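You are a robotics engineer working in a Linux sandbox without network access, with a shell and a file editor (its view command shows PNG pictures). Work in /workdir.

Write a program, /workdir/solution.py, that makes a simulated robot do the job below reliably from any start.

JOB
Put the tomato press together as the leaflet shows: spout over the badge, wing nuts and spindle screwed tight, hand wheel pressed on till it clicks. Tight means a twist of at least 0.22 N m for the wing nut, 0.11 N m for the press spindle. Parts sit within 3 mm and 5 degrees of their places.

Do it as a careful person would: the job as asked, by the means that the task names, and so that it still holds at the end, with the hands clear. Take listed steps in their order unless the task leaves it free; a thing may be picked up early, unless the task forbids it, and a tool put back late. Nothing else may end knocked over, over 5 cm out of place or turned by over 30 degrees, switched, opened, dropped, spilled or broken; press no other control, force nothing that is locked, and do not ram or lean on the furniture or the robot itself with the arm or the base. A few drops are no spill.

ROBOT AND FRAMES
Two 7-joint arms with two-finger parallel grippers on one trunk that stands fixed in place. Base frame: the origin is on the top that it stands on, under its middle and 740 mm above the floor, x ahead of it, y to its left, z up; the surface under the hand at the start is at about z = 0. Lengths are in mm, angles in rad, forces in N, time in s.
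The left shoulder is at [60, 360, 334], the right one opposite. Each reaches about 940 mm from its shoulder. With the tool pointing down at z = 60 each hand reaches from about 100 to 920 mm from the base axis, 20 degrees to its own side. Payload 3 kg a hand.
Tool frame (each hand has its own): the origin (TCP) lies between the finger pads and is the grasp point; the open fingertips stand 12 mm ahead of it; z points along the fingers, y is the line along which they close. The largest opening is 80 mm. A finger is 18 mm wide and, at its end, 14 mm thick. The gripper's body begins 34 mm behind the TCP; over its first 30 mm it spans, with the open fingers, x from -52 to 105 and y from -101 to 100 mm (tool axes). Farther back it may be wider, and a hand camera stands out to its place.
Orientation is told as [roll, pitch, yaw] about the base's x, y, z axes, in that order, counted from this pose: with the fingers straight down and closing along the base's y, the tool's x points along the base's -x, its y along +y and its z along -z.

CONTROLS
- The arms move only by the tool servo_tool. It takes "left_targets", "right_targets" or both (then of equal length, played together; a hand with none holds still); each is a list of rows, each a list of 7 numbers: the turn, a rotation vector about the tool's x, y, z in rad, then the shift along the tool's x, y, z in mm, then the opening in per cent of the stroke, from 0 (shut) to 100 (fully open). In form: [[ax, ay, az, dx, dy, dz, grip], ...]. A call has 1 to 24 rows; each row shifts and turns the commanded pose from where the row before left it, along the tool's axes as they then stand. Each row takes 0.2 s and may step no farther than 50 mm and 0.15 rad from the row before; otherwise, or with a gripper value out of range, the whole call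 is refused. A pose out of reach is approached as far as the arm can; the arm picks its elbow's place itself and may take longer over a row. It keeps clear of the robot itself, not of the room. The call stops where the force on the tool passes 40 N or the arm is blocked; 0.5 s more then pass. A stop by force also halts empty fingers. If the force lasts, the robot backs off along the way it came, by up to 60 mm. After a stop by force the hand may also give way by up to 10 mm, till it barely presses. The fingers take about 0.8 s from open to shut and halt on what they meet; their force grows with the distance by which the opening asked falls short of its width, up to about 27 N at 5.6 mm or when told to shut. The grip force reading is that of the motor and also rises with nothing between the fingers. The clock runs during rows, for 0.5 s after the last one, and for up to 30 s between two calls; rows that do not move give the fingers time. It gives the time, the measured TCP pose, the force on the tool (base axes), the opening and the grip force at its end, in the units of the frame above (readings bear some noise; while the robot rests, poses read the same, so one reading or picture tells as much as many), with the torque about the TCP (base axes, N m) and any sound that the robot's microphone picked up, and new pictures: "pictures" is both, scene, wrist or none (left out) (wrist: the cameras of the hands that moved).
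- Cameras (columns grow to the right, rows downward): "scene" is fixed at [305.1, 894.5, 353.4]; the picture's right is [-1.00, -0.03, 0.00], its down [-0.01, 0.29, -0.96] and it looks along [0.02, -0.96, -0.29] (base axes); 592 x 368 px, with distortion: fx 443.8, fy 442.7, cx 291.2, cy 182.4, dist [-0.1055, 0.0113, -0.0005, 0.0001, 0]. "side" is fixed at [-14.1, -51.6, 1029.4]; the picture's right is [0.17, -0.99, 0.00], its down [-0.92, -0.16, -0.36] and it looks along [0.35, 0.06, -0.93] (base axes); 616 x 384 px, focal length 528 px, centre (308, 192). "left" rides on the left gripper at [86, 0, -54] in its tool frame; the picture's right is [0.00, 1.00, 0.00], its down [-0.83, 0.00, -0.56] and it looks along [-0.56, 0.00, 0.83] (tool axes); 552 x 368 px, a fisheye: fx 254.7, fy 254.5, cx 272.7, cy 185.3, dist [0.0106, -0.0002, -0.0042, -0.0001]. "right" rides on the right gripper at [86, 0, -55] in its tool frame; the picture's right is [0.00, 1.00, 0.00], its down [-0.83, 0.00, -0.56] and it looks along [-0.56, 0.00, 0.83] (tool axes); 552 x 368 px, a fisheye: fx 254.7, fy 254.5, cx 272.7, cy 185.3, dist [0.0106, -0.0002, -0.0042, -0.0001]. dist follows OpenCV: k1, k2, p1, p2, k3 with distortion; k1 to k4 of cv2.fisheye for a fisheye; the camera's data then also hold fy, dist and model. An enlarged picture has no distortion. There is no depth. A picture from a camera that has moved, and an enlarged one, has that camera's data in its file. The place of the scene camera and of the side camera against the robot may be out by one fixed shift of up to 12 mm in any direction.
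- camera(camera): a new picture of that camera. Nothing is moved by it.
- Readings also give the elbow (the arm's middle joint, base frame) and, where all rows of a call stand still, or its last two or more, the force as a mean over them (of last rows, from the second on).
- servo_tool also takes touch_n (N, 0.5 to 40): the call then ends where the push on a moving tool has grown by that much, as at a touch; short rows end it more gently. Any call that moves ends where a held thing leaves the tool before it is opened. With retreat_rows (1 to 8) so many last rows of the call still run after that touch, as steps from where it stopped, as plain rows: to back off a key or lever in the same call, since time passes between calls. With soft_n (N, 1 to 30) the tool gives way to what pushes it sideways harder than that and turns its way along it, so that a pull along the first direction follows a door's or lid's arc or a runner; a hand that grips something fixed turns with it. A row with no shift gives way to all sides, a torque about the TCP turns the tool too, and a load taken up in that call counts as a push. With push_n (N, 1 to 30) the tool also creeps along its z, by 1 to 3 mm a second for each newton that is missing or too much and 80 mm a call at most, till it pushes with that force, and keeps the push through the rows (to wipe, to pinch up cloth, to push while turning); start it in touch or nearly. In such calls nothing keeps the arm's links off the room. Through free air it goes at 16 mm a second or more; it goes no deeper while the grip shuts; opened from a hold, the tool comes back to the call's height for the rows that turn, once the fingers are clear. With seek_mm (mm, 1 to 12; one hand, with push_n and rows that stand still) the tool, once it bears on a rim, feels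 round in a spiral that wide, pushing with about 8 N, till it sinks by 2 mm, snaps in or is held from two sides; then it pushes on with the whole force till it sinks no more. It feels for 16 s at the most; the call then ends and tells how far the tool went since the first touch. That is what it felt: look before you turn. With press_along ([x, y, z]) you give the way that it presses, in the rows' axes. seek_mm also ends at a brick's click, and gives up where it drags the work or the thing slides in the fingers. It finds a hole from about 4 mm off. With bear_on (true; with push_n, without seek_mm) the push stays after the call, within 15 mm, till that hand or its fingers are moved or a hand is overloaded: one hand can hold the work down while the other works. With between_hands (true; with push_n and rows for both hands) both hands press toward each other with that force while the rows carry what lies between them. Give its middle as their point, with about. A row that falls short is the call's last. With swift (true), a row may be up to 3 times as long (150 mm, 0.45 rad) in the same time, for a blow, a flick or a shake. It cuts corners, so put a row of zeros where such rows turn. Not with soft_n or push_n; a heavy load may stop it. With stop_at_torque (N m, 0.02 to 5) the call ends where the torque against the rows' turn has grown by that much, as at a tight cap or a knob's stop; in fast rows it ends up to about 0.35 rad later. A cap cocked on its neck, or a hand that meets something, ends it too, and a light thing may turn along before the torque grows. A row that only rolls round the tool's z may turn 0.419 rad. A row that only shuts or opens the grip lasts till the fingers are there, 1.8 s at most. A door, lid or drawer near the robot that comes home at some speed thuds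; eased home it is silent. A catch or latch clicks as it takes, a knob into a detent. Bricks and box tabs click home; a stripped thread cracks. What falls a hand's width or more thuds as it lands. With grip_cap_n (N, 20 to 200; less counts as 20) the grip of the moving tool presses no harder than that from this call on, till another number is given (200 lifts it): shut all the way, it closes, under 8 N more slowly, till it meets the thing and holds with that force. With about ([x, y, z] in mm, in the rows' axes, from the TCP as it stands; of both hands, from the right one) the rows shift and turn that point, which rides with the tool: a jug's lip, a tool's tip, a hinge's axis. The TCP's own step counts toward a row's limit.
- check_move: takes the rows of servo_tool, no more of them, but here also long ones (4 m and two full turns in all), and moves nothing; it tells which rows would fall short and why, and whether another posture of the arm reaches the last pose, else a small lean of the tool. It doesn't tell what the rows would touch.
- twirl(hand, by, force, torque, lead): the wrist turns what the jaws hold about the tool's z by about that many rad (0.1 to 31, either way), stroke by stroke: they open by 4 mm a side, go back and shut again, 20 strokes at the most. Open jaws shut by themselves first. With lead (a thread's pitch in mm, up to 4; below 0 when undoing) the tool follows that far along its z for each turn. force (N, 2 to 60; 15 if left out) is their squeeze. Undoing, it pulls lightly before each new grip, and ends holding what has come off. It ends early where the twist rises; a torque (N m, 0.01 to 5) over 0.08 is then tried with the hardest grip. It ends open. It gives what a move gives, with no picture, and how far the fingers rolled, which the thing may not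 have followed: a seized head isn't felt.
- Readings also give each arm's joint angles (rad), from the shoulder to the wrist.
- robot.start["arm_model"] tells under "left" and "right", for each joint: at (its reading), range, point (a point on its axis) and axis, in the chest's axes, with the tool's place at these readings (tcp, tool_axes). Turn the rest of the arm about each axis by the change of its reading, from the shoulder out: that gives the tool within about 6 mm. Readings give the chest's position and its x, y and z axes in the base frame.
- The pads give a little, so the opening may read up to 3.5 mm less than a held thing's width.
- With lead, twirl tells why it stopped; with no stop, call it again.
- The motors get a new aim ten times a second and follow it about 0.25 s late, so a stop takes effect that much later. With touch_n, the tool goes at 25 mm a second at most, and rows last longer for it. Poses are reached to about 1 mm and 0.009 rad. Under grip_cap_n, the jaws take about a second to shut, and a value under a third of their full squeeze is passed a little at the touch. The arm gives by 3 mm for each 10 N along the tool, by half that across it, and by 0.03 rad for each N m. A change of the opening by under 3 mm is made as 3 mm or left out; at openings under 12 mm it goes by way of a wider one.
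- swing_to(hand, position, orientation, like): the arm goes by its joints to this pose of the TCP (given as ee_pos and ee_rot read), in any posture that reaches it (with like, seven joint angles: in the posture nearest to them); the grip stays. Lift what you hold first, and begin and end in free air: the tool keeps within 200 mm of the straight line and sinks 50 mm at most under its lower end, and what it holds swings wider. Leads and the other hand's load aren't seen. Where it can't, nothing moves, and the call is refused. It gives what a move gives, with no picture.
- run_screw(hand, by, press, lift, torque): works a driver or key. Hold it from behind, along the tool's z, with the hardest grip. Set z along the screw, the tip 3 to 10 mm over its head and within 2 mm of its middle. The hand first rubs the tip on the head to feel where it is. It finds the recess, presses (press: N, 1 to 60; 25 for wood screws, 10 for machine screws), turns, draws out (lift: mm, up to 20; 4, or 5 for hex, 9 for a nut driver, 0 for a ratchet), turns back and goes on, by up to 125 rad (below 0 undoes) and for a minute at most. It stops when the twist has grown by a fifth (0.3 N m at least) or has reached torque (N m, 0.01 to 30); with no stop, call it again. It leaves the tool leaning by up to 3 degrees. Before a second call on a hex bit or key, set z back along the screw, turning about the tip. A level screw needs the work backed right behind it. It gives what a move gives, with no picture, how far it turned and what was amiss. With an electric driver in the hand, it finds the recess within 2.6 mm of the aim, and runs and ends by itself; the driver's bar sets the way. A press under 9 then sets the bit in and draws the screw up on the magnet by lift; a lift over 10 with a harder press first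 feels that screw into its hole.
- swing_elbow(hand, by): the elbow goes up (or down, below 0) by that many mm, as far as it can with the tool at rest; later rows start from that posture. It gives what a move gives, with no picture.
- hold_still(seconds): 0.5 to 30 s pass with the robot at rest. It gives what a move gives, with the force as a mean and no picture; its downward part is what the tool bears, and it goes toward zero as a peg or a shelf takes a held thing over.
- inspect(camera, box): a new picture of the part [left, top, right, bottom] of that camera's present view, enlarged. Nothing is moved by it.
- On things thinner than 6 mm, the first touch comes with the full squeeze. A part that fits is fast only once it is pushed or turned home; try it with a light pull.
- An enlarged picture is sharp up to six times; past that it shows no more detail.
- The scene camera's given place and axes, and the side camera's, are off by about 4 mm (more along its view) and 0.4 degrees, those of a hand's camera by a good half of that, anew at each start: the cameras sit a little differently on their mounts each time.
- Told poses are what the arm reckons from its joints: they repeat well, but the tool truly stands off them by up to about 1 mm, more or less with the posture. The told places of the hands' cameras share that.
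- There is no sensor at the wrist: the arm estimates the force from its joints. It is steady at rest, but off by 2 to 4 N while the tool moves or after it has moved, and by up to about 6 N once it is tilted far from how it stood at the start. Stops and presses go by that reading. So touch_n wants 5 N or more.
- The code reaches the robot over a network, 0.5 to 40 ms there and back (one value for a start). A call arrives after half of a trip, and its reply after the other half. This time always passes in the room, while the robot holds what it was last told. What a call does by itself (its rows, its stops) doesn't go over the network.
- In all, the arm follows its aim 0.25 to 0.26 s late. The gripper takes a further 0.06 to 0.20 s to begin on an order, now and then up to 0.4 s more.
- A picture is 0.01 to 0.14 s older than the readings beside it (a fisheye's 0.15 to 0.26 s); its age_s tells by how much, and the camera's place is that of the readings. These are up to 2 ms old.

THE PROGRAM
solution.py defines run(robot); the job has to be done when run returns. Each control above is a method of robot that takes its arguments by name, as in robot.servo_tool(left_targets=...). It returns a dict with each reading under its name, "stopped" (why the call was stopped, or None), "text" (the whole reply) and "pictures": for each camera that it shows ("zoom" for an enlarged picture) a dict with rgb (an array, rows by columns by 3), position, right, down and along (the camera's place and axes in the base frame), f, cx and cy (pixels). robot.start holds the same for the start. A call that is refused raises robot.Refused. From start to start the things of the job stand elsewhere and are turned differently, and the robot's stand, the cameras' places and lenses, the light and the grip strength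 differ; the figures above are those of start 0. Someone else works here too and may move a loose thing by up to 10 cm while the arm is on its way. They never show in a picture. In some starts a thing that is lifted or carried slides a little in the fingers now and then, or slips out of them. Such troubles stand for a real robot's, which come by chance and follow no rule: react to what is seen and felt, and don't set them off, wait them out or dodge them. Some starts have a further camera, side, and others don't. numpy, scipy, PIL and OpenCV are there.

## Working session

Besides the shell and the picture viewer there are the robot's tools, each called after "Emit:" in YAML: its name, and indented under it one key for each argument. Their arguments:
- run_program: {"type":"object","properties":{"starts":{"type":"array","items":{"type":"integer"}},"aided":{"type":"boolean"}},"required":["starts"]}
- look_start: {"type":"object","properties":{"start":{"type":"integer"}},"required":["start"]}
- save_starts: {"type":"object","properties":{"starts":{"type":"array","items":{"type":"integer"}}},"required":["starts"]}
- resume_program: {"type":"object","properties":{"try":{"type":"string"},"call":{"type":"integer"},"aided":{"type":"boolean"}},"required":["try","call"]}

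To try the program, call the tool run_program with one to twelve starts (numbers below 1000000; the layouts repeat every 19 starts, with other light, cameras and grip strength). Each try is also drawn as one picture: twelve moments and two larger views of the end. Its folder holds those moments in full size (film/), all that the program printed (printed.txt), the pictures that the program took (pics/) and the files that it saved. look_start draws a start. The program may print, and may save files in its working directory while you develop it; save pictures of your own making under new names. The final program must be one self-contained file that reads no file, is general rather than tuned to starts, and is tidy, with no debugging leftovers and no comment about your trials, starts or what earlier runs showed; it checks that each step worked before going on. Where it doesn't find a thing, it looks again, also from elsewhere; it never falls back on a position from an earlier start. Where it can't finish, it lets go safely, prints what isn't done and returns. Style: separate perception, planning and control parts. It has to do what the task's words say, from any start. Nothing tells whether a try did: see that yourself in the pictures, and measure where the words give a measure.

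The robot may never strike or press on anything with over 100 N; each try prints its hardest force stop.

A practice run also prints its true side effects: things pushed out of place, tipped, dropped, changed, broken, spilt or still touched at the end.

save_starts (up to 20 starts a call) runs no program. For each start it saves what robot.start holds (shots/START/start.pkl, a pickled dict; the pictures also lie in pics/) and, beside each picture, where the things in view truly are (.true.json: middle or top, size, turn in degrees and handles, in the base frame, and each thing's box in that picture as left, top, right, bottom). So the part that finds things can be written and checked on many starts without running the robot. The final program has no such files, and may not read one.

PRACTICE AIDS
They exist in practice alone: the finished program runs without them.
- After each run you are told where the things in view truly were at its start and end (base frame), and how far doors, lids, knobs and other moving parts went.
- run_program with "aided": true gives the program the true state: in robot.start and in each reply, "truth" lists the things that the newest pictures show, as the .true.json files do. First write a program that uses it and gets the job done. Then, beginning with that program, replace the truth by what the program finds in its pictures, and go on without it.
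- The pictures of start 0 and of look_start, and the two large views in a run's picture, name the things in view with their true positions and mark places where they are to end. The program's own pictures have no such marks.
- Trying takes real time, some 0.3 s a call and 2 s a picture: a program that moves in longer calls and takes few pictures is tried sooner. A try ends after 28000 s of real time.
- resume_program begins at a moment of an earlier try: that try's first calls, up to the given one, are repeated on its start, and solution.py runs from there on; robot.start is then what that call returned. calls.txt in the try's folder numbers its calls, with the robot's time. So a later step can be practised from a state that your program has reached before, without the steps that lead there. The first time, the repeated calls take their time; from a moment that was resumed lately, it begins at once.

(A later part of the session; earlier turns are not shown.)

```bash
cd /workdir; cat src/a_geometry.py src/b_parts.py
```

```text
import copy
import functools
import itertools
import math
from typing import NamedTuple

import cv2
import numpy as np
from scipy.spatial.transform import Rotation


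# ======================================================================================
# Geometry: rigid transforms (4 x 4 matrices, mm) and simple solids
# ======================================================================================

UP = np.array([0.0, 0.0, 1.0])


def shift(x=0.0, y=0.0, z=0.0):
    pose = np.eye(4)
    pose[:3, 3] = x, y, z
    return pose


def turn(vector):
    pose = np.eye(4)
    pose[:3, :3] = cv2.Rodrigues(np.asarray(vector, float))[0]
    return pose


def rot_x(angle):
    return turn([angle, 0.0, 0.0])


def rot_y(angle):
    return turn([0.0, angle, 0.0])


def rot_z(angle):
    return turn([0.0, 0.0, angle])


def inverse(pose):
    return np.linalg.inv(pose)


def apply(pose, points):
    return np.asarray(points, float) @ pose[:3, :3].T + pose[:3, 3]


def moved(pose, offset):
    """The pose shifted along the base axes."""
    return shift(*offset) @ pose


def placed(pose, position):
    """The same orientation at another position."""
    return moved(pose, np.asarray(position, float) - pose[:3, 3])


def unit(vectors):
    vectors = np.asarray(vectors, float)
    return vectors / np.maximum(np.linalg.norm(vectors, axis=-1, keepdims=True), 1e-9)


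def rotation_vector(pose):
    return Rotation.from_matrix(pose[:3, :3]).as_rotvec()


def turn_between(start, end):
    """The shortest turn that takes one direction into another."""
    axis = np.cross(start, end)
    if np.linalg.norm(axis) < 1e-9:
        return np.eye(4) if np.dot(start, end) > 0 else rot_x(math.pi)
    return turn(unit(axis) * math.atan2(np.linalg.norm(axis), np.dot(start, end)))


def tilt_of(pose):
    return math.acos(np.clip(pose[2, 2], -1.0, 1.0))


def yaw_of(pose):
    return math.atan2(pose[1, 0], pose[0, 0])


def upright(pose, height=0.0, direction=UP):
    """The pose with its z axis turned into a direction, about the point at this height on that axis."""
    turned = turn_between(pose[:3, 2], direction) @ pose
    return moved(turned, apply(pose - turned, (0, 0, height)))


def wrap(angle, period=2 * math.pi):
    return (angle + period / 2) % period - period / 2


def angle_between(first, second):
    """The turn from one pose to another."""
    return np.linalg.norm(rotation_vector(inverse(first) @ second))


def distance_between(first, second):
    return np.linalg.norm(first[:3, 3] - second[:3, 3])


def circle_of(count):
    return np.arange(count) * 2 * math.pi / count


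def spaced(start, end, step):
    """Points from start to end, both included, at most one step apart."""
    length = np.linalg.norm(np.subtract(end, start))
    return np.linspace(start, end, int(math.ceil(length / step)) + 1)


def blend(start, end, share):
    """The pose that lies a share of the straight way from start to end."""
    part_turn = turn(rotation_vector(inverse(start) @ end) * share)
    return placed(start @ part_turn, start[:3, 3] + share * (end[:3, 3] - start[:3, 3]))


class Round:
    """A solid of revolution about z. Its outer and inner profiles list (radius, height), going up."""

    def __init__(self, outer, inner=(), frame=None):
        self.outer, self.inner = np.array(outer, float), np.array(inner, float).reshape(-1, 2)
        self.frame = np.eye(4) if frame is None else frame

    def contains(self, points, inset):
        r, z = np.hypot(points[..., 0], points[..., 1]), points[..., 2]
        inside = r < np.interp(z, self.outer[:, 1], self.outer[:, 0], left=-np.inf, right=-np.inf) - inset
        if len(self.inner):
            inside &= r > np.interp(z, self.inner[:, 1], self.inner[:, 0], left=-np.inf, right=-np.inf) + inset
        return inside

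    def surface(self, step):
        low, high = self.outer[[0, -1], 1]
        ends = [(np.interp(z, self.inner[:, 1], self.inner[:, 0], left=0, right=0) if len(self.inner) else 0, z)
                for z in (low, high)]
        profile = [ends[0], *self.outer, ends[1]]
        points = []
        for r, z in np.concatenate([spaced(a, b, step)[:-1] for a, b in zip(profile, profile[1:])] + [ends[1:]]):
            angles = circle_of(max(1, int(math.ceil(2 * math.pi * r / step))))
            points.append(np.c_[r * np.cos(angles), r * np.sin(angles), np.full(len(angles), z)])
        return np.concatenate(points)

    def edges(self, eye, step):
        """Points and tangents of the rims and of the outlines as seen from the eye."""
        points, tangents = [], []
        for r, z in np.r_[self.outer, self.inner]:
            angles = circle_of(max(8, int(2 * math.pi * r / step)))
            c, s, zero = np.cos(angles), np.sin(angles), np.zeros(len(angles))
            points.append(np.c_[r * c, r * s, zero + z])
            tangents.append(np.c_[-s, c, zero])
        reach = math.hypot(eye[0], eye[1])
        for (r0, z0), (r1, z1) in zip(self.outer, self.outer[1:]):
            level_radius = r0 + (r1 - r0) * (eye[2] - z0) / max(z1 - z0, 1e-6)
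            for side in (-1, 1) if reach > abs(level_radius) and z1 - z0 > step else ():
                angle = math.atan2(eye[1], eye[0]) + side * math.acos(level_radius / reach)
                line = spaced(*[[r * math.cos(angle), r * math.sin(angle), z] for r, z in ((r0, z0), (r1, z1))], step)
                points.append((line[1:] + line[:-1]) / 2)
                tangents.append(np.tile(unit(line[1] - line[0]), (len(line) - 1, 1)))
        return np.concatenate(points), np.concatenate(tangents)


def cylinder(radius, low, high, bore=0.0, frame=None):
    return Round([(radius, low), (radius, high)], [(bore, low), (bore, high)] if bore else (), frame)


class Prism:
    """A convex polygon (counter-clockwise) drawn out along z."""

    def __init__(self, outline, low, high, frame=None):
        self.outline, self.low, self.high = np.array(outline, float), low, high
        self.frame = np.eye(4) if frame is None else frame
        self.sides = list(zip(self.outline, np.roll(self.outline, -1, axis=0)))
        self.normals = unit([[b[1] - a[1], a[0] - b[0]] for a, b in self.sides])
        self.offsets = (self.normals * self.outline).sum(1)

    def contains(self, points, inset):
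        z = points[..., 2]
        within = (points[..., :2] @ self.normals.T < self.offsets - inset).all(-1)
        return within & (z > self.low + inset) & (z < self.high - inset)

    def surface(self, step):
        border = np.concatenate([spaced(a, b, step)[:-1] for a, b in self.sides])
        points = [np.c_[border, np.full(len(border), z)] for z in spaced(self.low, self.high, step)]
        axes = [spaced(a, b, step) for a, b in zip(self.outline.min(0), self.outline.max(0))]
        grid = np.stack(np.meshgrid(*axes), -1).reshape(-1, 2)
        grid = grid[(grid @ self.normals.T < self.offsets - 0.1).all(-1)]
        points += [np.c_[grid, np.full(len(grid), z)] for z in (self.low, self.high)]
        return np.concatenate(points)

    def edges(self, eye, step):
        lines = [([*a, z], [*b, z]) for a, b in self.sides for z in (self.low, self.high)]
        lines += [([*a, self.low], [*a, self.high]) for a in self.outline]
        points, tangents = [], []
        for a, b in lines:
            line = spaced(a, b, step)
            points.append((line[1:] + line[:-1]) / 2)
            tangents.append(np.tile(unit(line[1] - line[0]), (len(line) - 1, 1)))
        return np.concatenate(points), np.concatenate(tangents)


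def box(x0, x1, y0, y1, low, high, frame=None):
    return Prism([(x0, y0), (x1, y0), (x1, y1), (x0, y1)], low, high, frame)


def profile_xz(outline, half_width):
    """A prism whose outline is given in the x-z plane."""
    return Prism(outline, -half_width, half_width, rot_x(math.pi / 2))


class Shape:
    """A union of solids."""

    def __init__(self, *solids):
        self.solids = solids
        self._surfaces = {}
        points = self.surface(6.0)
        self.low, self.high = points.min(0), points.max(0)
        self.middle = (self.low + self.high) / 2
        self.reach = np.linalg.norm(points - self.middle, axis=1).max()

    def surface(self, step):
        if step not in self._surfaces:
            self._surfaces[step] = np.concatenate([apply(s.frame, s.surface(step)) for s in self.solids])
        return self._surfaces[step]

    def contains(self, points, inset=0.0):
        near = ((points > self.low - 1) & (points < self.high + 1)).all(-1)
        chosen = points[near]
        inside = np.zeros(len(chosen), bool)
        for solid in self.solids:
            inside |= solid.contains(apply(inverse(solid.frame), chosen), inset)
        near[near] = inside
        return near

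    def edges(self, eye, step):
        points, tangents = [], []
        for solid in self.solids:
            p, t = solid.edges(apply(inverse(solid.frame), eye), step)
            points.append(apply(solid.frame, p))
            tangents.append(t @ solid.frame[:3, :3].T)
        return np.concatenate(points), np.concatenate(tangents)


def joined(pieces):
    """One shape out of several, each at its pose."""
    solids = []
    for shape, pose in pieces:
        for solid in map(copy.copy, shape.solids):
            solid.frame = pose @ solid.frame
            solids.append(solid)
    return Shape(*solids)


# ======================================================================================
# The parts of the press. Each has its origin at the middle of its underside, z up.
# ======================================================================================

COLUMN_X = 82.0
BOARD_TOP, BASE_TOP, WASHER_PEG_TOP = 8.0, 18.0, 16.0
TUBE, SLEEVE_PEGS, WASHER_PEGS = shift(20, -12), (shift(20, 100), shift(20, 45)), (shift(-70, 105), shift(-70, 55))
WING = [(6.5, 3), (14, 4.7), (20.6, 12), (20.3, 17.5), (18, 20.5), (13, 20.4), (6.5, 10.5)]

SPOUT = cylinder(5, 59, 84, frame=shift(z=9) @ rot_x(math.pi / 2))
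BADGE = box(-36, 36, -70, -67, 3, 15)
SPINDLE_TUBE = cylinder(9.4, BOARD_TOP, 42, bore=6.8, frame=TUBE)

SHAPES = {
    "base": Shape(
        box(-99, 99, -67, 67, 1, 17), BADGE,
        *[Round([(3.85, 17), (4, 153.6), (2.9, 156)], frame=shift(x)) for x in (-COLUMN_X, COLUMN_X)],
        *[Round([(5.3, 18), (5.3, 22), (2, 28)], frame=shift(x, y)) for x in (-46.7, 46.7) for y in (-46.7, 46.7)]),
    "basin": Shape(
        Round([(60, 0), (60, 26)], [(57.5, 4), (57.5, 26)]), Round([(5, 4), (5, 12.7), (3.7, 14)]), SPOUT),
    "disc": Shape(
        Round([(43.5, 0.3), (43.5, 7), (11.8, 7), (11.8, 22)], [(6, 0), (6, 22)]),
        Round([(41.4, 8)], [(39.2, 8)])),
    "drum": Shape(cylinder(48, 0, 66, bore=45.3)),
    "plate": Shape(Round([(43.5, 0), (43.5, 6), (11.9, 6), (11.9, 56), (4, 56), (4, 62.8), (2.8, 64)])),
    "button": Shape(Round([(12, 0.2), (12, 8.8), (12, 13), (11, 14)], [(5.3, 0), (4.7, 0.8), (4.7, 9)])),
    "sleeve": Shape(Round([(10, 0), (10, 110)], [(5.6, 0), (4.5, 1), (4.5, 109), (5.6, 110)])),
    "crossbar": Shape(box(-100, 100, -16, 16, 0, 16), Round([(13.9, 16), (13.9, 24)], [(6.6, 16), (6.6, 23), (7.6, 24)]),
                      *[Round([(4.8, 16)], frame=shift(x)) for x in (-COLUMN_X, COLUMN_X)]),
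    "washer": Shape(Round([(10.45, 0), (10.95, 0.5), (10.95, 2.5), (10.45, 3)],
                          [(5.1, 0), (4.5, 0.6), (4.5, 2.4), (5.1, 3)])),
    "nut": Shape(Round([(8, 0.3), (8, 10.8)], [(5.2, 0), (4.3, 0.9), (4.3, 10.1), (5.2, 11)]),
                 *[Prism(WING, -2, 2, rot_z(a) @ rot_x(math.pi / 2)) for a in (0, math.pi)]),
    "spindle": Shape(Round([(3.8, 0), (6, 2.4), (6, 32), (11.8, 32), (11.8, 53.6), (5, 54), (5, 64), (4.2, 65)])),
    "wheel": Shape(Round([(12.7, 0), (12.7, 15.2), (28, 15.2), (28, 25.1)], [(5.2, 0), (5.2, 10)])),
    "drying board": Shape(box(-138, 138, -148, 148, 0, BOARD_TOP)),
    "peg board": Shape(
        box(-119, 119, -129, 129, 0, BOARD_TOP), SPINDLE_TUBE,
        *[cylinder(3.5, BOARD_TOP, 40, frame=peg) for peg in SLEEVE_PEGS],
        *[Round([(7, BOARD_TOP), (7, WASHER_PEG_TOP), (3.1, WASHER_PEG_TOP), (3.1, 20)], frame=peg) for peg in WASHER_PEGS]),
    "leaflet": Shape(Prism([(-97, 0), (97, 0), (97, 268), (48, 268)], -210, 210, rot_x(math.pi / 2))),
}


class Body:
    """A part at a pose."""

    def __init__(self, kind, pose):
        self.kind, self.shape, self.pose = kind, SHAPES[kind], pose
        self.seat = np.eye(4)    # its pose on the base, once it is built in

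    @property
    def middle(self):
        return apply(self.pose, self.shape.middle)

    @property
    def upright_pose(self):
        return upright(self.pose, 0.7 * self.shape.high[2])

    def surface(self, step):
        return apply(self.pose, self.shape.surface(step))

    def covers(self, points, inset=0.0):
        """Which points lie over or under the body, if it stands upright."""
        local = apply(inverse(self.pose), points)[..., :2]
        return ((local > self.shape.low[:2] + inset) & (local < self.shape.high[:2] - inset)).all(-1)


class Thread(NamedTuple):
    pitch: float
    tight: float     # the twist (N m) from which on it counts as tight


class Fit(NamedTuple):
    """How a part goes onto another one."""

    kind: str
    mate: str
    seat: tuple               # its place in the mate's frame
    entry: float              # how far above its seat it first meets anything
    drop: float = 0.0         # how far above its seat it may be let go
    play: float = 0.0         # how far it may be set off its mate's middle, toward the press's
    stand_off: float = 0.0    # how far above its seat it comes to rest until it is screwed or pressed home
    thread: Thread = None


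COLUMNS = (COLUMN_X, -COLUMN_X)
LEAFLET_STEPS = [
    Fit("basin", "base", (0, 0, 18), 8),
    Fit("disc", "basin", (0, 0, 4), 10),
    Fit("drum", "disc", (0, 0, 0), 7, play=0.7),
    Fit("plate", "drum", (0, 0, 22), 44, play=0.7),
    Fit("button", "plate", (0, 0, 56), 8, drop=4),
    *[Fit("sleeve", "base", (x, 0, 18), 138, drop=8) for x in COLUMNS],
    Fit("crossbar", "base", (0, 0, 128), 28),
    *[Fit("washer", "base", (x, 0, 144), 12, drop=5) for x in COLUMNS],
    *[Fit("nut", "base", (x, 0, 147), 9, stand_off=7.6, thread=Thread(1.25, 0.22)) for x in COLUMNS],
    Fit("spindle", "crossbar", (0, 0, -8), 32, stand_off=21.0, thread=Thread(3.0, 0.11)),
    Fit("wheel", "spindle", (0, 0, 54), 11, stand_off=2.0),
]


def look_alikes(kind, pose, count=24):
    """The poses at which a part of this kind fills the same space."""
    if kind in ("base", "basin"):
        return [pose]
    if kind in ("crossbar", "nut"):
        return [pose, pose @ rot_z(math.pi)]
    poses = [pose]
    if kind in ("sleeve", "washer", "drum") and pose[2, 2] < 0.5:
        poses.append(pose @ shift(z=SHAPES[kind].high[2]) @ rot_x(math.pi))
    if tilt_of(pose) > 0.1:
        poses = [p @ rot_z(math.atan2(p[2, 1], p[2, 0])) for p in poses]
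    return [p @ rot_z(a) for p in poses for a in circle_of(count)]


def nearest_alike(kind, pose, reference):
    return max(look_alikes(kind, pose, 180), key=lambda alike: (alike[:3, :3] * reference[:3, :3]).sum())
```

```bash
cd /workdir; cat src/c_robot.py src/e_ascene.py src/e_planning.py
```

```text
# ======================================================================================
# Robot model: arm kinematics and the space that arm and hand take up
# ======================================================================================

SIDES = ("left", "right")
TOOL_DOWN = np.diag([-1.0, 1.0, -1.0, 1.0])
FULL_GAP = 80.0
FINGER_TIP = 12.0
CAMERA_MOUNT = shift(86.0, 0.0, -54.0) @ rot_y(-0.5986) @ rot_z(math.pi / 2)

HAND = Shape(
    profile_xz([(-21, -34), (-32, -100), (32, -100), (21, -34)], 104),
    box(-36, 36, -104, 104, -150, -100),
    box(-52, -25, -25, 25, -98, -56),
    cylinder(47, -150, -100),
    box(-16, 16, -16, 16, -30, 1, CAMERA_MOUNT),
    profile_xz([(28, -104), (90, -76), (84, -64), (28, -88)], 7),
)
FINGER = Shape(
    box(-9, 9, 0, 14, -8, FINGER_TIP),
    Prism([(2, -8), (15, -34), (27, -34), (14, -8)], -10.5, 10.5,
          np.array([[0.0, 0, 1, 0], [1, 0, 0, 0], [0, 1, 0, 0], [0, 0, 0, 1]])),
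)
PALM = box(-24, 24, -70, 70, -36, -32).surface(5.0)


def finger_frames(gap):
    return [shift(y=gap / 2), rot_z(math.pi) @ shift(y=gap / 2)]


def pose_from_reading(position, angles):
    pose = shift(*position)
    pose[:3, :3] = Rotation.from_euler("xyz", angles).as_matrix()
    return pose @ TOOL_DOWN


def angles_of(pose):
    return Rotation.from_matrix((pose @ TOOL_DOWN)[:3, :3]).as_euler("xyz")


class Kinematics:
    """One seven-joint arm. Joint vectors are in the convention of the readings."""

    LINKS = [(0, 0, 0), (0, 0, -1), (0, 316, 1), (82.5, 0, 1), (-82.5, 384, -1), (0, 0, 1), (88, 0, 1)]
    TOOL_LENGTH = 207.0
    BALL_RADIUS = 62.0
    # Balls that cover the links: (frame, x, y, z); frame 7 is the tool's.
    BALLS = np.array([
        (1, 0, 0, -65), (1, 0, 0, 65), (1, 0, -80, 0), (1, 0, -160, 0),
        (2, 0, 0, -80), (2, 40, 25, -35), (3, 0, 0, -52), (3, 0, 0, 52), (3, -45, 45, 25),
        (4, 0, 0, -270), (4, 0, 15, -200), (4, 0, 50, -130), (4, 0, 62, -60), (4, 0, 68, 0),
        (5, 0, 0, 0), (5, 88, 18, 0), (7, 0, 0, -150),
    ], float)
    HAND_BALLS = np.array([(0, y, z) for y in (-72, -25, 25, 72) for z in (-66, -115)]
                          + [(85, 0, -70), (0, -28, -12), (0, 28, -12)], float)
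    HAND_BALL_RADIUS = 38.0

    def __init__(self, side, start):
        model = start["arm_model"][side]
        self.side = side
        self.shoulder = np.array(model["point"][0]) + start["chest position"]
        self.limits = np.array(model["range"])
        mirror = -1.0 if side == "left" else 1.0
        self.signs = np.array([mirror, 1, mirror, -1, mirror, -1, mirror])
        self.offsets = np.array([0, 0, 0, 0, 0, math.pi, mirror * math.pi / 4])
        self.stroke_start = self.limits[6].mean() - mirror * math.pi / 2
        self.shunned = []    # postures that the robot has refused
        self.owners = self.BALLS[:, 0].astype(int)
        self.centres = self.BALLS[:, 1:].copy()
        self.centres[np.isin(self.owners, (2, 4)), 1] *= mirror
        self.centres[self.owners == 3, 2] *= mirror
        self.flange = shift(z=self.TOOL_LENGTH) @ rot_z(math.pi - mirror * math.pi / 4)

    def frames(self, joints):
        """The seven joint frames and the tool's, for n joint vectors: n x 8 x 4 x 4."""
        angles = np.atleast_2d(joints) * self.signs + self.offsets
        frame, frames = shift(*self.shoulder), []
        for (a, d, quarter), angle in zip(self.LINKS, angles.T):
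            spin = np.tile(np.eye(4), (len(angle), 1, 1))
            spin[:, 0, 0] = spin[:, 1, 1] = np.cos(angle)
            spin[:, 1, 0], spin[:, 0, 1] = np.sin(angle), -np.sin(angle)
            frame = frame @ (shift(x=a) @ rot_x(quarter * math.pi / 2) @ shift(z=d)) @ spin
            frames.append(frame)
        return np.stack(frames + [frame @ self.flange], 1)

    def tool(self, joints):
        return self.frames(joints)[0, 7]

    def balls(self, frames):
        """Centres of the arm's balls and of the hand's."""
        owner = frames[:, self.owners]
        arm = np.einsum("nkij,kj->nki", owner[..., :3, :3], self.centres) + owner[..., :3, 3]
        hand = self.HAND_BALLS @ frames[:, 7, :3, :3].transpose(0, 2, 1) + frames[:, 7, None, :3, 3]
        return arm, hand

    def slack(self, joints):
        """How far the joint nearest to its limit is from it."""
        return np.minimum(joints - self.limits[:, 0], self.limits[:, 1] - joints).min(-1)

    def postures(self, poses, samples=81):
        """All postures for the tool poses, sampled over the last joint: (pose index, joints)."""
        wrist_frames = np.asarray(poses) @ inverse(self.flange)
        index = np.repeat(np.arange(len(wrist_frames)), samples)
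        q7 = np.tile(np.linspace(-2.8, 2.8, samples), len(wrist_frames))
        frame = wrist_frames[index]
        x6 = frame[:, :3, 0] * np.cos(q7)[:, None] - frame[:, :3, 1] * np.sin(q7)[:, None]
        y6 = -frame[:, :3, 2]
        span = frame[:, :3, 3] - 88 * x6 - self.shoulder
        a, b = 316 * 384 - 82.5 ** 2, -82.5 * 700
        with np.errstate(invalid="ignore"):
            cosine = ((span ** 2).sum(1) - 2 * 82.5 ** 2 - 316 ** 2 - 384 ** 2) / 2 / math.hypot(a, b)
            q4 = math.atan2(b, a) - np.arccos(cosine)
            c4, s4 = np.cos(q4)[:, None], np.sin(q4)[:, None]
            across, along = 82.5 * c4 + 316 * s4 - 82.5, 316 * c4 - 82.5 * s4 + 384
            u, v = (span * x6).sum(1), (span * y6).sum(1)
            spread = np.arccos(along[:, 0] / np.hypot(u, v))
        found = []
        for branch in (-1, 1):
            q6 = (np.arctan2(u, v) + branch * spread) % (2 * math.pi)
            c6, s6 = np.cos(q6)[:, None], np.sin(q6)[:, None]
            z5, x5 = s6 * x6 + c6 * y6, c6 * x6 - s6 * y6
            x4 = (span - along * z5) / across
            q5 = np.arctan2((x4 * np.cross(x6, y6)).sum(1), (x4 * x5).sum(1))
            x3, z3 = c4 * x4 - s4 * z5, s4 * x4 + c4 * z5
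            for lean in (-1, 1):
                q2 = lean * np.arccos(np.clip(z3[:, 2], -1, 1))
                q1 = np.arctan2(lean * z3[:, 1], lean * z3[:, 0])
                c1, s1 = np.cos(q1), np.sin(q1)
                q3 = np.arctan2(x3[:, 1] * c1 - x3[:, 0] * s1,
                                (x3[:, 0] * c1 + x3[:, 1] * s1) * np.cos(q2) - x3[:, 2] * np.sin(q2))
                found.append(np.stack([q1, q2, q3, q4, q5, q6, q7], 1))
        joints = (np.concatenate(found) - self.offsets) * self.signs
        valid = self.slack(joints) > 0.03
        return np.tile(index, 4)[valid], joints[valid]

    def follow(self, joints, pose):
        """The posture for the pose that is reached from the given one with least motion."""
        joints = np.array(joints, float)
        for _ in range(12):
            frames = self.frames(joints)[0]
            tool = frames[7]
            error = np.r_[(pose[:3, 3] - tool[:3, 3]) / 300, rotation_vector(pose @ inverse(tool))]
            if np.abs(error).max() < 3e-4:
                return joints
            axes = frames[:7, :3, 2] * self.signs[:, None]
            jacobian = np.c_[np.cross(axes, tool[:3, 3] - frames[:7, :3, 3]) / 300, axes].T
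            joints += jacobian.T @ np.linalg.solve(jacobian @ jacobian.T + 1e-4 * np.eye(6), error)
        return None


class Scene:
    """What is known about the table."""

    def __init__(self):
        self.loose, self.built, self.boards, self.others = [], [], [], []
        self.walls = (690.0, -530.0)

    def bodies(self, without=()):
        return [b for b in self.loose + self.built + self.boards + self.others if b not in without]

    def blockers(self, without=()):
        return [(b.shape, b.pose) for b in self.loose + self.built if b not in without]

    def part(self, kind):
        return next(b for b in self.built if b.kind == kind)

    def build(self, body):
        """From now on the body is a part of the press."""
        self.loose.remove(body)
        body.seat = inverse(self.built[0].pose) @ body.pose
        self.built.append(body)

    def press_shape(self):
        return joined((body.shape, body.seat) for body in self.built)

    def shift_press(self, change):
        for body in self.built:
            body.pose = change @ body.pose

    def flats(self):
        """The level tops on which things may lie: (body, height of its top)."""
        tops = {"base": BASE_TOP, "crossbar": 16.0, "drying board": BOARD_TOP, "peg board": BOARD_TOP}
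        return [(b, b.pose[2, 3] + tops[b.kind]) for b in self.boards + self.built if b.kind in tops]

    def ground(self, points, inset=0.0):
        """The height of the top that lies under each point."""
        heights = np.zeros(len(points))
        for body, top in self.flats():
            heights[body.covers(points, inset) & (points[:, 2] > top - 20)] = top
        for peg in self.pegs(WASHER_PEGS):
            heights[np.linalg.norm(points[:, :2] - peg[:2, 3], axis=1) < 7 - inset / 2] = WASHER_PEG_TOP
        return heights

    def clearance(self, body):
        """How far a body is above what it lies on."""
        points = body.surface(3.0)
        return (points[:, 2] - self.ground(points, 2.5)).min()

    def set_down(self, body):
        """Take out a small error in the height at which a loose body was seen."""
        clearance = self.clearance(body)
        if abs(clearance) < 6:
            body.pose = moved(body.pose, -clearance * UP)

    def resting_places(self, places):
        """Those of the places at which a thing could lie, each at the height of what it would lie on."""
        keep = (places[:, 0] < self.walls[0]) & (places[:, 1] > self.walls[1])
        places = places[keep]
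        found = [places + self.ground(places + 20 * UP)[:, None] * UP]
        found += [places[body.covers(places)] + top * UP for body, top in self.flats() if top > 50]
        for peg in self.pegs(WASHER_PEGS):
            found.append(places[np.linalg.norm(places[:, :2] - peg[:2, 3], axis=1) < 12] + WASHER_PEG_TOP * UP)
        return np.concatenate(found)

    def pegs(self, frames):
        return [board.pose @ frame for board in self.boards if board.kind == "peg board" for frame in frames]


# ======================================================================================
# Planning: free space, postures and paths
# ======================================================================================

MAST = Shape(cylinder(60, 0, 80), box(-40, 90, -26, 26, 0, 125), cylinder(30, 0, 900, frame=shift(-45)))
SHELF_DEPTH, SHELF_UNDERSIDE = 260.0, 725.0
SHOULDER, PEDESTAL_RADIUS = (60.0, 360.0), 76.0

# Postures in which an arm waits: the usual one, and another for when the press stands close to its shoulder.
PARKINGS = {"left": np.array([[-0.6, -0.75, 0, 2.35, 0, 1.54, 0], [-1.9, -0.35, 0, 2.35, 0, 2.0, 0]]),
            "right": np.array([[0.0, -0.75, 0, 2.35, 0, 1.54, 0], [-0.4, -0.75, 0, 2.35, 0, 1.54, 0]])}


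def parking_for(arm, scene):
    """The waiting posture that leaves the other hand room to turn above the press's columns."""
    options = PARKINGS[arm.side]
    if not scene.built:
        return options[0]
    above = apply(scene.built[0].pose, [(x, 0, z) for x in COLUMNS for z in (250, 330, 400)])
    room = nearest(arm.balls(arm.frames(options))[0], above)
    return options[np.argmax(np.minimum(room, 190.0))]


class HeightMap:
    """The height of everything that stands on the table, seen from above."""

    CORNER, SIZE, CELL = np.array([-150.0, -750.0]), np.array([960.0, 1620.0]), 1.5
    BLOCK = 8

    def __init__(self, bodies):
        self.heights = np.zeros((self.SIZE / self.CELL).astype(int), np.float32)
        for points in [MAST.surface(4.0)] + [b.surface(4.0 if b.shape.reach > 200 else 1.4) for b in bodies]:
            np.maximum.at(self.heights, self.cells(points, self.CELL, self.heights), points[:, 2])
        self._grown = {}

    def raised(self, height, nearest_x):
        """The map as if things of this height stood everywhere beyond the given x."""
        result, first = copy.copy(self), int((nearest_x - self.CORNER[0]) / self.CELL)
        result.heights, result._grown = self.heights.copy(), {}
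        result.heights[first:] = np.maximum(self.heights[first:], height)
        return result

    def cells(self, points, size, grid):
        index = ((points[..., :2] - self.CORNER) / size).astype(np.int32)
        return np.clip(index[..., 0], 0, grid.shape[0] - 1), np.clip(index[..., 1], 0, grid.shape[1] - 1)

    def height(self, points, margin):
        """The greatest height within the margin around each point."""
        if margin not in self._grown:
            width = 2 * int(round(margin / self.CELL)) + 1
            disc = cv2.getStructuringElement(cv2.MORPH_ELLIPSE, (width, width))
            self._grown[margin] = cv2.dilate(self.heights, disc)
        return self._grown[margin][self.cells(points, self.CELL, self.heights)]

    def ball_height(self, centres, radius):
        """The lowest height that a ball's centre may have at each place."""
        size = self.CELL * self.BLOCK
        if ("ball", radius) not in self._grown:
            rows, columns = self.heights.shape
            coarse = self.heights.reshape(rows // self.BLOCK, self.BLOCK, -1, self.BLOCK).max((1, 3))
            n = int(radius / size) + 1
            padded, grown = np.pad(coarse, n), np.zeros_like(coarse)
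            for i, j in itertools.product(range(-n, n + 1), repeat=2):
                gap = max(0.0, math.hypot(i, j) - 0.7) * size
                if gap < radius:
                    window = padded[n + i:n + i + len(coarse), n + j:n + j + coarse.shape[1]]
                    grown = np.maximum(grown, window + math.sqrt(radius ** 2 - gap ** 2))
            self._grown["ball", radius] = grown
        grown = self._grown["ball", radius]
        return grown[self.cells(centres, size, grown)]


def transform_all(poses, points):
    return points.astype(np.float32) @ poses[:, :3, :3].transpose(0, 2, 1).astype(np.float32) \
        + poses[:, None, :3, 3].astype(np.float32)


def nearest(first, second):
    """For each of n sets of points, the least distance to another set (or to its own n-th set)."""
    second = second[None] if second.ndim == 2 else second
    return np.sqrt(((first[:, :, None] - second[:, None]) ** 2).sum(-1).min((1, 2)))


def finger_points(gap, step):
    return np.concatenate([apply(frame, FINGER.surface(step)) for frame in finger_frames(gap)])


class FreeSpace:
    """What one arm may do while the other arm and all things stand still."""

    def __init__(self, heights, walls, arm, other_arm, other_joints):
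        self.heights, self.arm = heights, arm
        self.front_wall, self.side_wall = walls
        self.pedestals = np.array([arm.shoulder[:2], other_arm.shoulder[:2]])
        balls, hand = other_arm.balls(other_arm.frames(other_joints))
        self.other = np.concatenate([balls[0], hand[0]])

    def _above(self, points, margin, rise):
        return (points[..., 2] > self.heights.height(points, margin) + rise).all(1)

    def _from_walls(self, points):
        return np.minimum(self.front_wall - points[..., 0], points[..., 1] - self.side_wall).min(1)

    def _from_shelf(self, points):
        return np.hypot(np.maximum(0, self.front_wall - SHELF_DEPTH - points[..., 0]),
                        np.maximum(0, SHELF_UNDERSIDE - points[..., 2])).min(1)

    def fingers_free(self, poses, gap, margin):
        return self._above(transform_all(poses, finger_points(gap, 3.0)), margin, 0.7)

    def hand_free(self, poses, gap, margin):
        """Whether the hand fits at each pose; the fingers may come nearer to things than its body."""
        poses = np.asarray(poses)
        free = self.fingers_free(poses, gap, margin)
        for step in (18.0, 7.0):
            body = transform_all(poses[free], HAND.surface(step))
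            free[free] = self._above(body, margin + 4.0, margin + 1.0) & (self._from_walls(body) > 30)
        return free

    def _room(self, frames):
        """The least room, beyond a basic allowance, between this arm and walls, shelf and robot."""
        balls, hand = self.arm.balls(frames)
        big, small = self.arm.BALL_RADIUS, self.arm.HAND_BALL_RADIUS
        room = [self._from_walls(balls[:, 2:]) - big - 12, self._from_walls(hand) - small - 12,
                self._from_shelf(balls) - big, self._from_shelf(hand) - small - 25,
                SHELF_UNDERSIDE - hand[..., 2].max(1) - small,
                nearest(balls[:, 2:], self.other) - 2 * big - 12, nearest(hand, self.other) - big - small - 12,
                (nearest(balls[:, -6:], balls[:, :3]) - 2 * big + 8) / 2.5, nearest(hand, balls[:, :10]) - big - small - 5]
        for points, radius in ((balls[:, 9:], big - 20), (hand, small - 10)):
            off_axis = np.linalg.norm(points[:, :, None, :2] - self.pedestals, axis=-1).min(-1)
            room.append(np.maximum(off_axis - PEDESTAL_RADIUS, points[..., 2] - 400).min(1) - radius)
        return np.min(room, axis=0)

    def _arm_above(self, frames, margin):
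        outer = self.arm.balls(frames)[0][:, 2:-1]
        return (outer[..., 2] > self.heights.ball_height(outer, self.arm.BALL_RADIUS + margin)).all(1)

    def arm_free(self, joints, margin=12.0, room=None):
        joints = np.atleast_2d(joints)
        frames = self.arm.frames(joints)
        return self._arm_above(frames, margin) & (self.arm.slack(joints) > 0.02) \
            & (self._room(frames) > (margin if room is None else room))

    def hovers(self, tools, points, margin=12.0):
        """Whether the given points of hand and load are well above all things at each tool pose."""
        return self._above(transform_all(np.asarray(tools), points), margin + 10, margin + 6)

    def travel_free(self, joints, points, margin=12.0, room=None):
        joints = np.atleast_2d(joints)
        free = self.arm_free(joints, margin, room)
        free[free] = self.hovers(self.arm.frames(joints[free])[:, 7], points, margin)
        return free

    def welcome(self, joints):
        """Whether postures are well away from those that the robot has refused."""
        refused = np.reshape(self.arm.shunned, (-1, 7))
        return (np.linalg.norm(np.atleast_2d(joints)[:, None] - refused, axis=-1) > 0.25).all(1)

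    def strain(self, joints):
        """A measure of how awkward postures are."""
        frames = self.arm.frames(joints)
        axes = frames[:, :7, :3, 2]
        jacobian = np.concatenate([np.cross(axes, frames[:, 7:, :3, 3] - frames[:, :7, :3, 3]) / 400, axes], 2)
        agility = np.linalg.svd(jacobian, compute_uv=False)[:, -1]
        near_limit = np.maximum(0, 0.4 - np.minimum(joints - self.arm.limits[:, 0], self.arm.limits[:, 1] - joints))
        return (12 * (near_limit ** 2).sum(1) + 12 * np.maximum(0, 0.22 - agility)
                + np.maximum(0, 600 - frames[:, 3, 2, 3]) / 150
                + np.maximum(0, 25 - self._room(frames)) / 15
                + 0.25 * (joints[:, [0, 2]] ** 2).sum(1) + 0.08 * joints[:, 4] ** 2)

    def best_postures(self, poses, near=None, wrist_room=False):
        """For each pose the best free posture and its cost; the cost is infinite where there is none."""
        best, cost = np.zeros((len(poses), 7)), np.full(len(poses), np.inf)
        if len(poses):
            index, joints = self.arm.postures(poses)
            keep = (np.abs(joints[:, [0, 2, 4]]) < 2.2).all(1)
            keep[keep] = self.arm_free(joints[keep], 8.0, 5.0) & self.welcome(joints[keep])
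            index, joints = index[keep], joints[keep]
            costs = self.strain(joints)
            if wrist_room:
                costs += 3.0 * np.abs(joints[:, 6] - self.arm.stroke_start)
            if near is not None:
                costs += 0.15 * np.linalg.norm(joints - near, axis=1)
            order = np.argsort(-costs)
            best[index[order]], cost[index[order]] = joints[order], costs[order]
        return best, cost

    def lookout(self, eye, aim, near, points):
        """A posture in which the hand's camera looks from about this place at the aim, or None."""
        poses, misses = [], []
        for offset in ((0, 0, 0), (0, 0, 40), (30, 0, 0), (-30, 0, 0), (0, 30, 0), (0, -30, 0)):
            camera = shift(*np.add(eye, offset))
            along = unit(aim - camera[:3, 3])
            for sign in (1, -1):
                right = unit(np.cross(np.cross(along, (0, sign, 0)), along))
                camera[:3, :3] = np.c_[right, np.cross(along, right), along]
                poses.append(camera @ rot_x(-0.19) @ inverse(CAMERA_MOUNT))
                misses.append(np.linalg.norm(offset) / 40)
        joints, costs = self.best_postures(poses, near)
        order = [k for k in np.argsort(costs + misses) if costs[k] < np.inf]
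        return next((joints[k] for k in order if self.travel_free(joints[k], points)[0]), None)

    def glide(self, joints, goal):
        """The posture after a straight move of the tool, or None if the arm is not free all the way."""
        start = self.arm.tool(joints)
        length = np.linalg.norm(goal[:3, 3] - start[:3, 3]) + 150 * np.linalg.norm(rotation_vector(inverse(start) @ goal))
        passed = [joints]
        for share in spaced(0.0, 1.0, 30 / max(length, 1.0))[1:]:
            passed.append(self.arm.follow(passed[-1], blend(start, goal, share)))
            if passed[-1] is None or np.abs(passed[-1] - passed[-2]).max() > 0.5:
                return None
        room = min(3.0, self._room(self.arm.frames(joints))[0] - 1)
        return passed[-1] if self.arm_free(np.array(passed[1:]), 4.0, room).all() else None

    def way_free(self, joints, way, points):
        """Whether the tool may move straight from pose to pose, near to where it hovers."""
        for start, end in zip(way, way[1:]):
            if not self.hovers([blend(start, end, share) for share in np.linspace(0, 1, 9)[1:]], points, 2.0).all():
                return False
            joints = self.glide(joints, end)
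            if joints is None:
                return False
        return True

    def rise_clear(self, joints, points, least):
        """The posture straight above this one from which the arm may travel, or None."""
        tool = self.arm.tool(joints)
        for lift in least + np.arange(0, 260, 20):
            raised = moved(tool, lift * UP)
            if self.hovers([raised], points, 13.0)[0]:
                hover = self.glide(joints, raised)
                if hover is None or self.travel_free(hover, points, room=-math.inf)[0]:
                    return hover
        return None

    def above(self, joints, points):
        """This posture if the arm may travel from it, else one straight above it, else None."""
        return joints if self.travel_free(joints, points, 9.0, -math.inf)[0] else self.rise_clear(joints, points, 10)

    def _line_free(self, start, end, points):
        steps = int(np.abs((end - start) * [1, 1, 1, 1, 0.6, 0.6, 0.3]).sum() / 0.04) + 2
        line = np.linspace(start, end, steps + 1)[1:-1]
        room = min(9.0, self._room(self.arm.frames([start, end])).min() - 1)
        if self.welcome([start, end]).all() and not self.welcome(line).all():
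            return False
        return all(self.travel_free(part, points, 7.0, room).all() for part in (line[::5], line))

    def path(self, start, goal, points):
        """Joint waypoints from start to goal (two random trees, then cut short), or None."""
        if self._line_free(start, goal, points):
            return [goal]
        random = np.random.default_rng(len(self.arm.shunned))
        trees = [[[start]], [[goal]]]
        for attempt in range(1500):
            branches = trees[attempt % 2]
            anchor = branches[random.integers(len(branches))][-1] if attempt % 3 == 2 else \
                start + random.uniform() * (goal - start)
            target = anchor + random.normal(0, random.uniform(0.15, min(0.3 + attempt / 100, 1.2)), 7)
            if not (self.travel_free(target, points)[0] and self.welcome(target)[0]):
                continue
            reached = []
            for tree in trees:
                for branch in sorted(tree, key=lambda b: np.linalg.norm(b[-1] - target) + 0.3 * len(b))[:2]:
                    if self._line_free(branch[-1], target, points):
                        reached.append(branch + [target])
                        tree.append(reached[-1])
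                        break
            if len(reached) == 2:
                return self._shorten(reached[0] + reached[1][-2::-1], points, random)[1:]
        return None

    def _shorten(self, path, points, random):
        for _ in range(25):
            k = int(random.integers(1, len(path) - 1))
            if self._line_free(path[k - 1], path[k + 1], points):
                path = path[:k] + path[k + 1:]
                if len(path) == 2:
                    break
                continue
            share = random.uniform(0.2, 0.8)
            between = path[k - 1] + share * (path[k + 1] - path[k - 1])
            nearer = path[k] + random.uniform(0.1, 0.5, 7) * (between - path[k])
            if self.travel_free(nearer, points, 9.0)[0] and self._line_free(path[k - 1], nearer, points) \
                    and self._line_free(nearer, path[k + 1], points):
                path[k] = nearer
        return path
```

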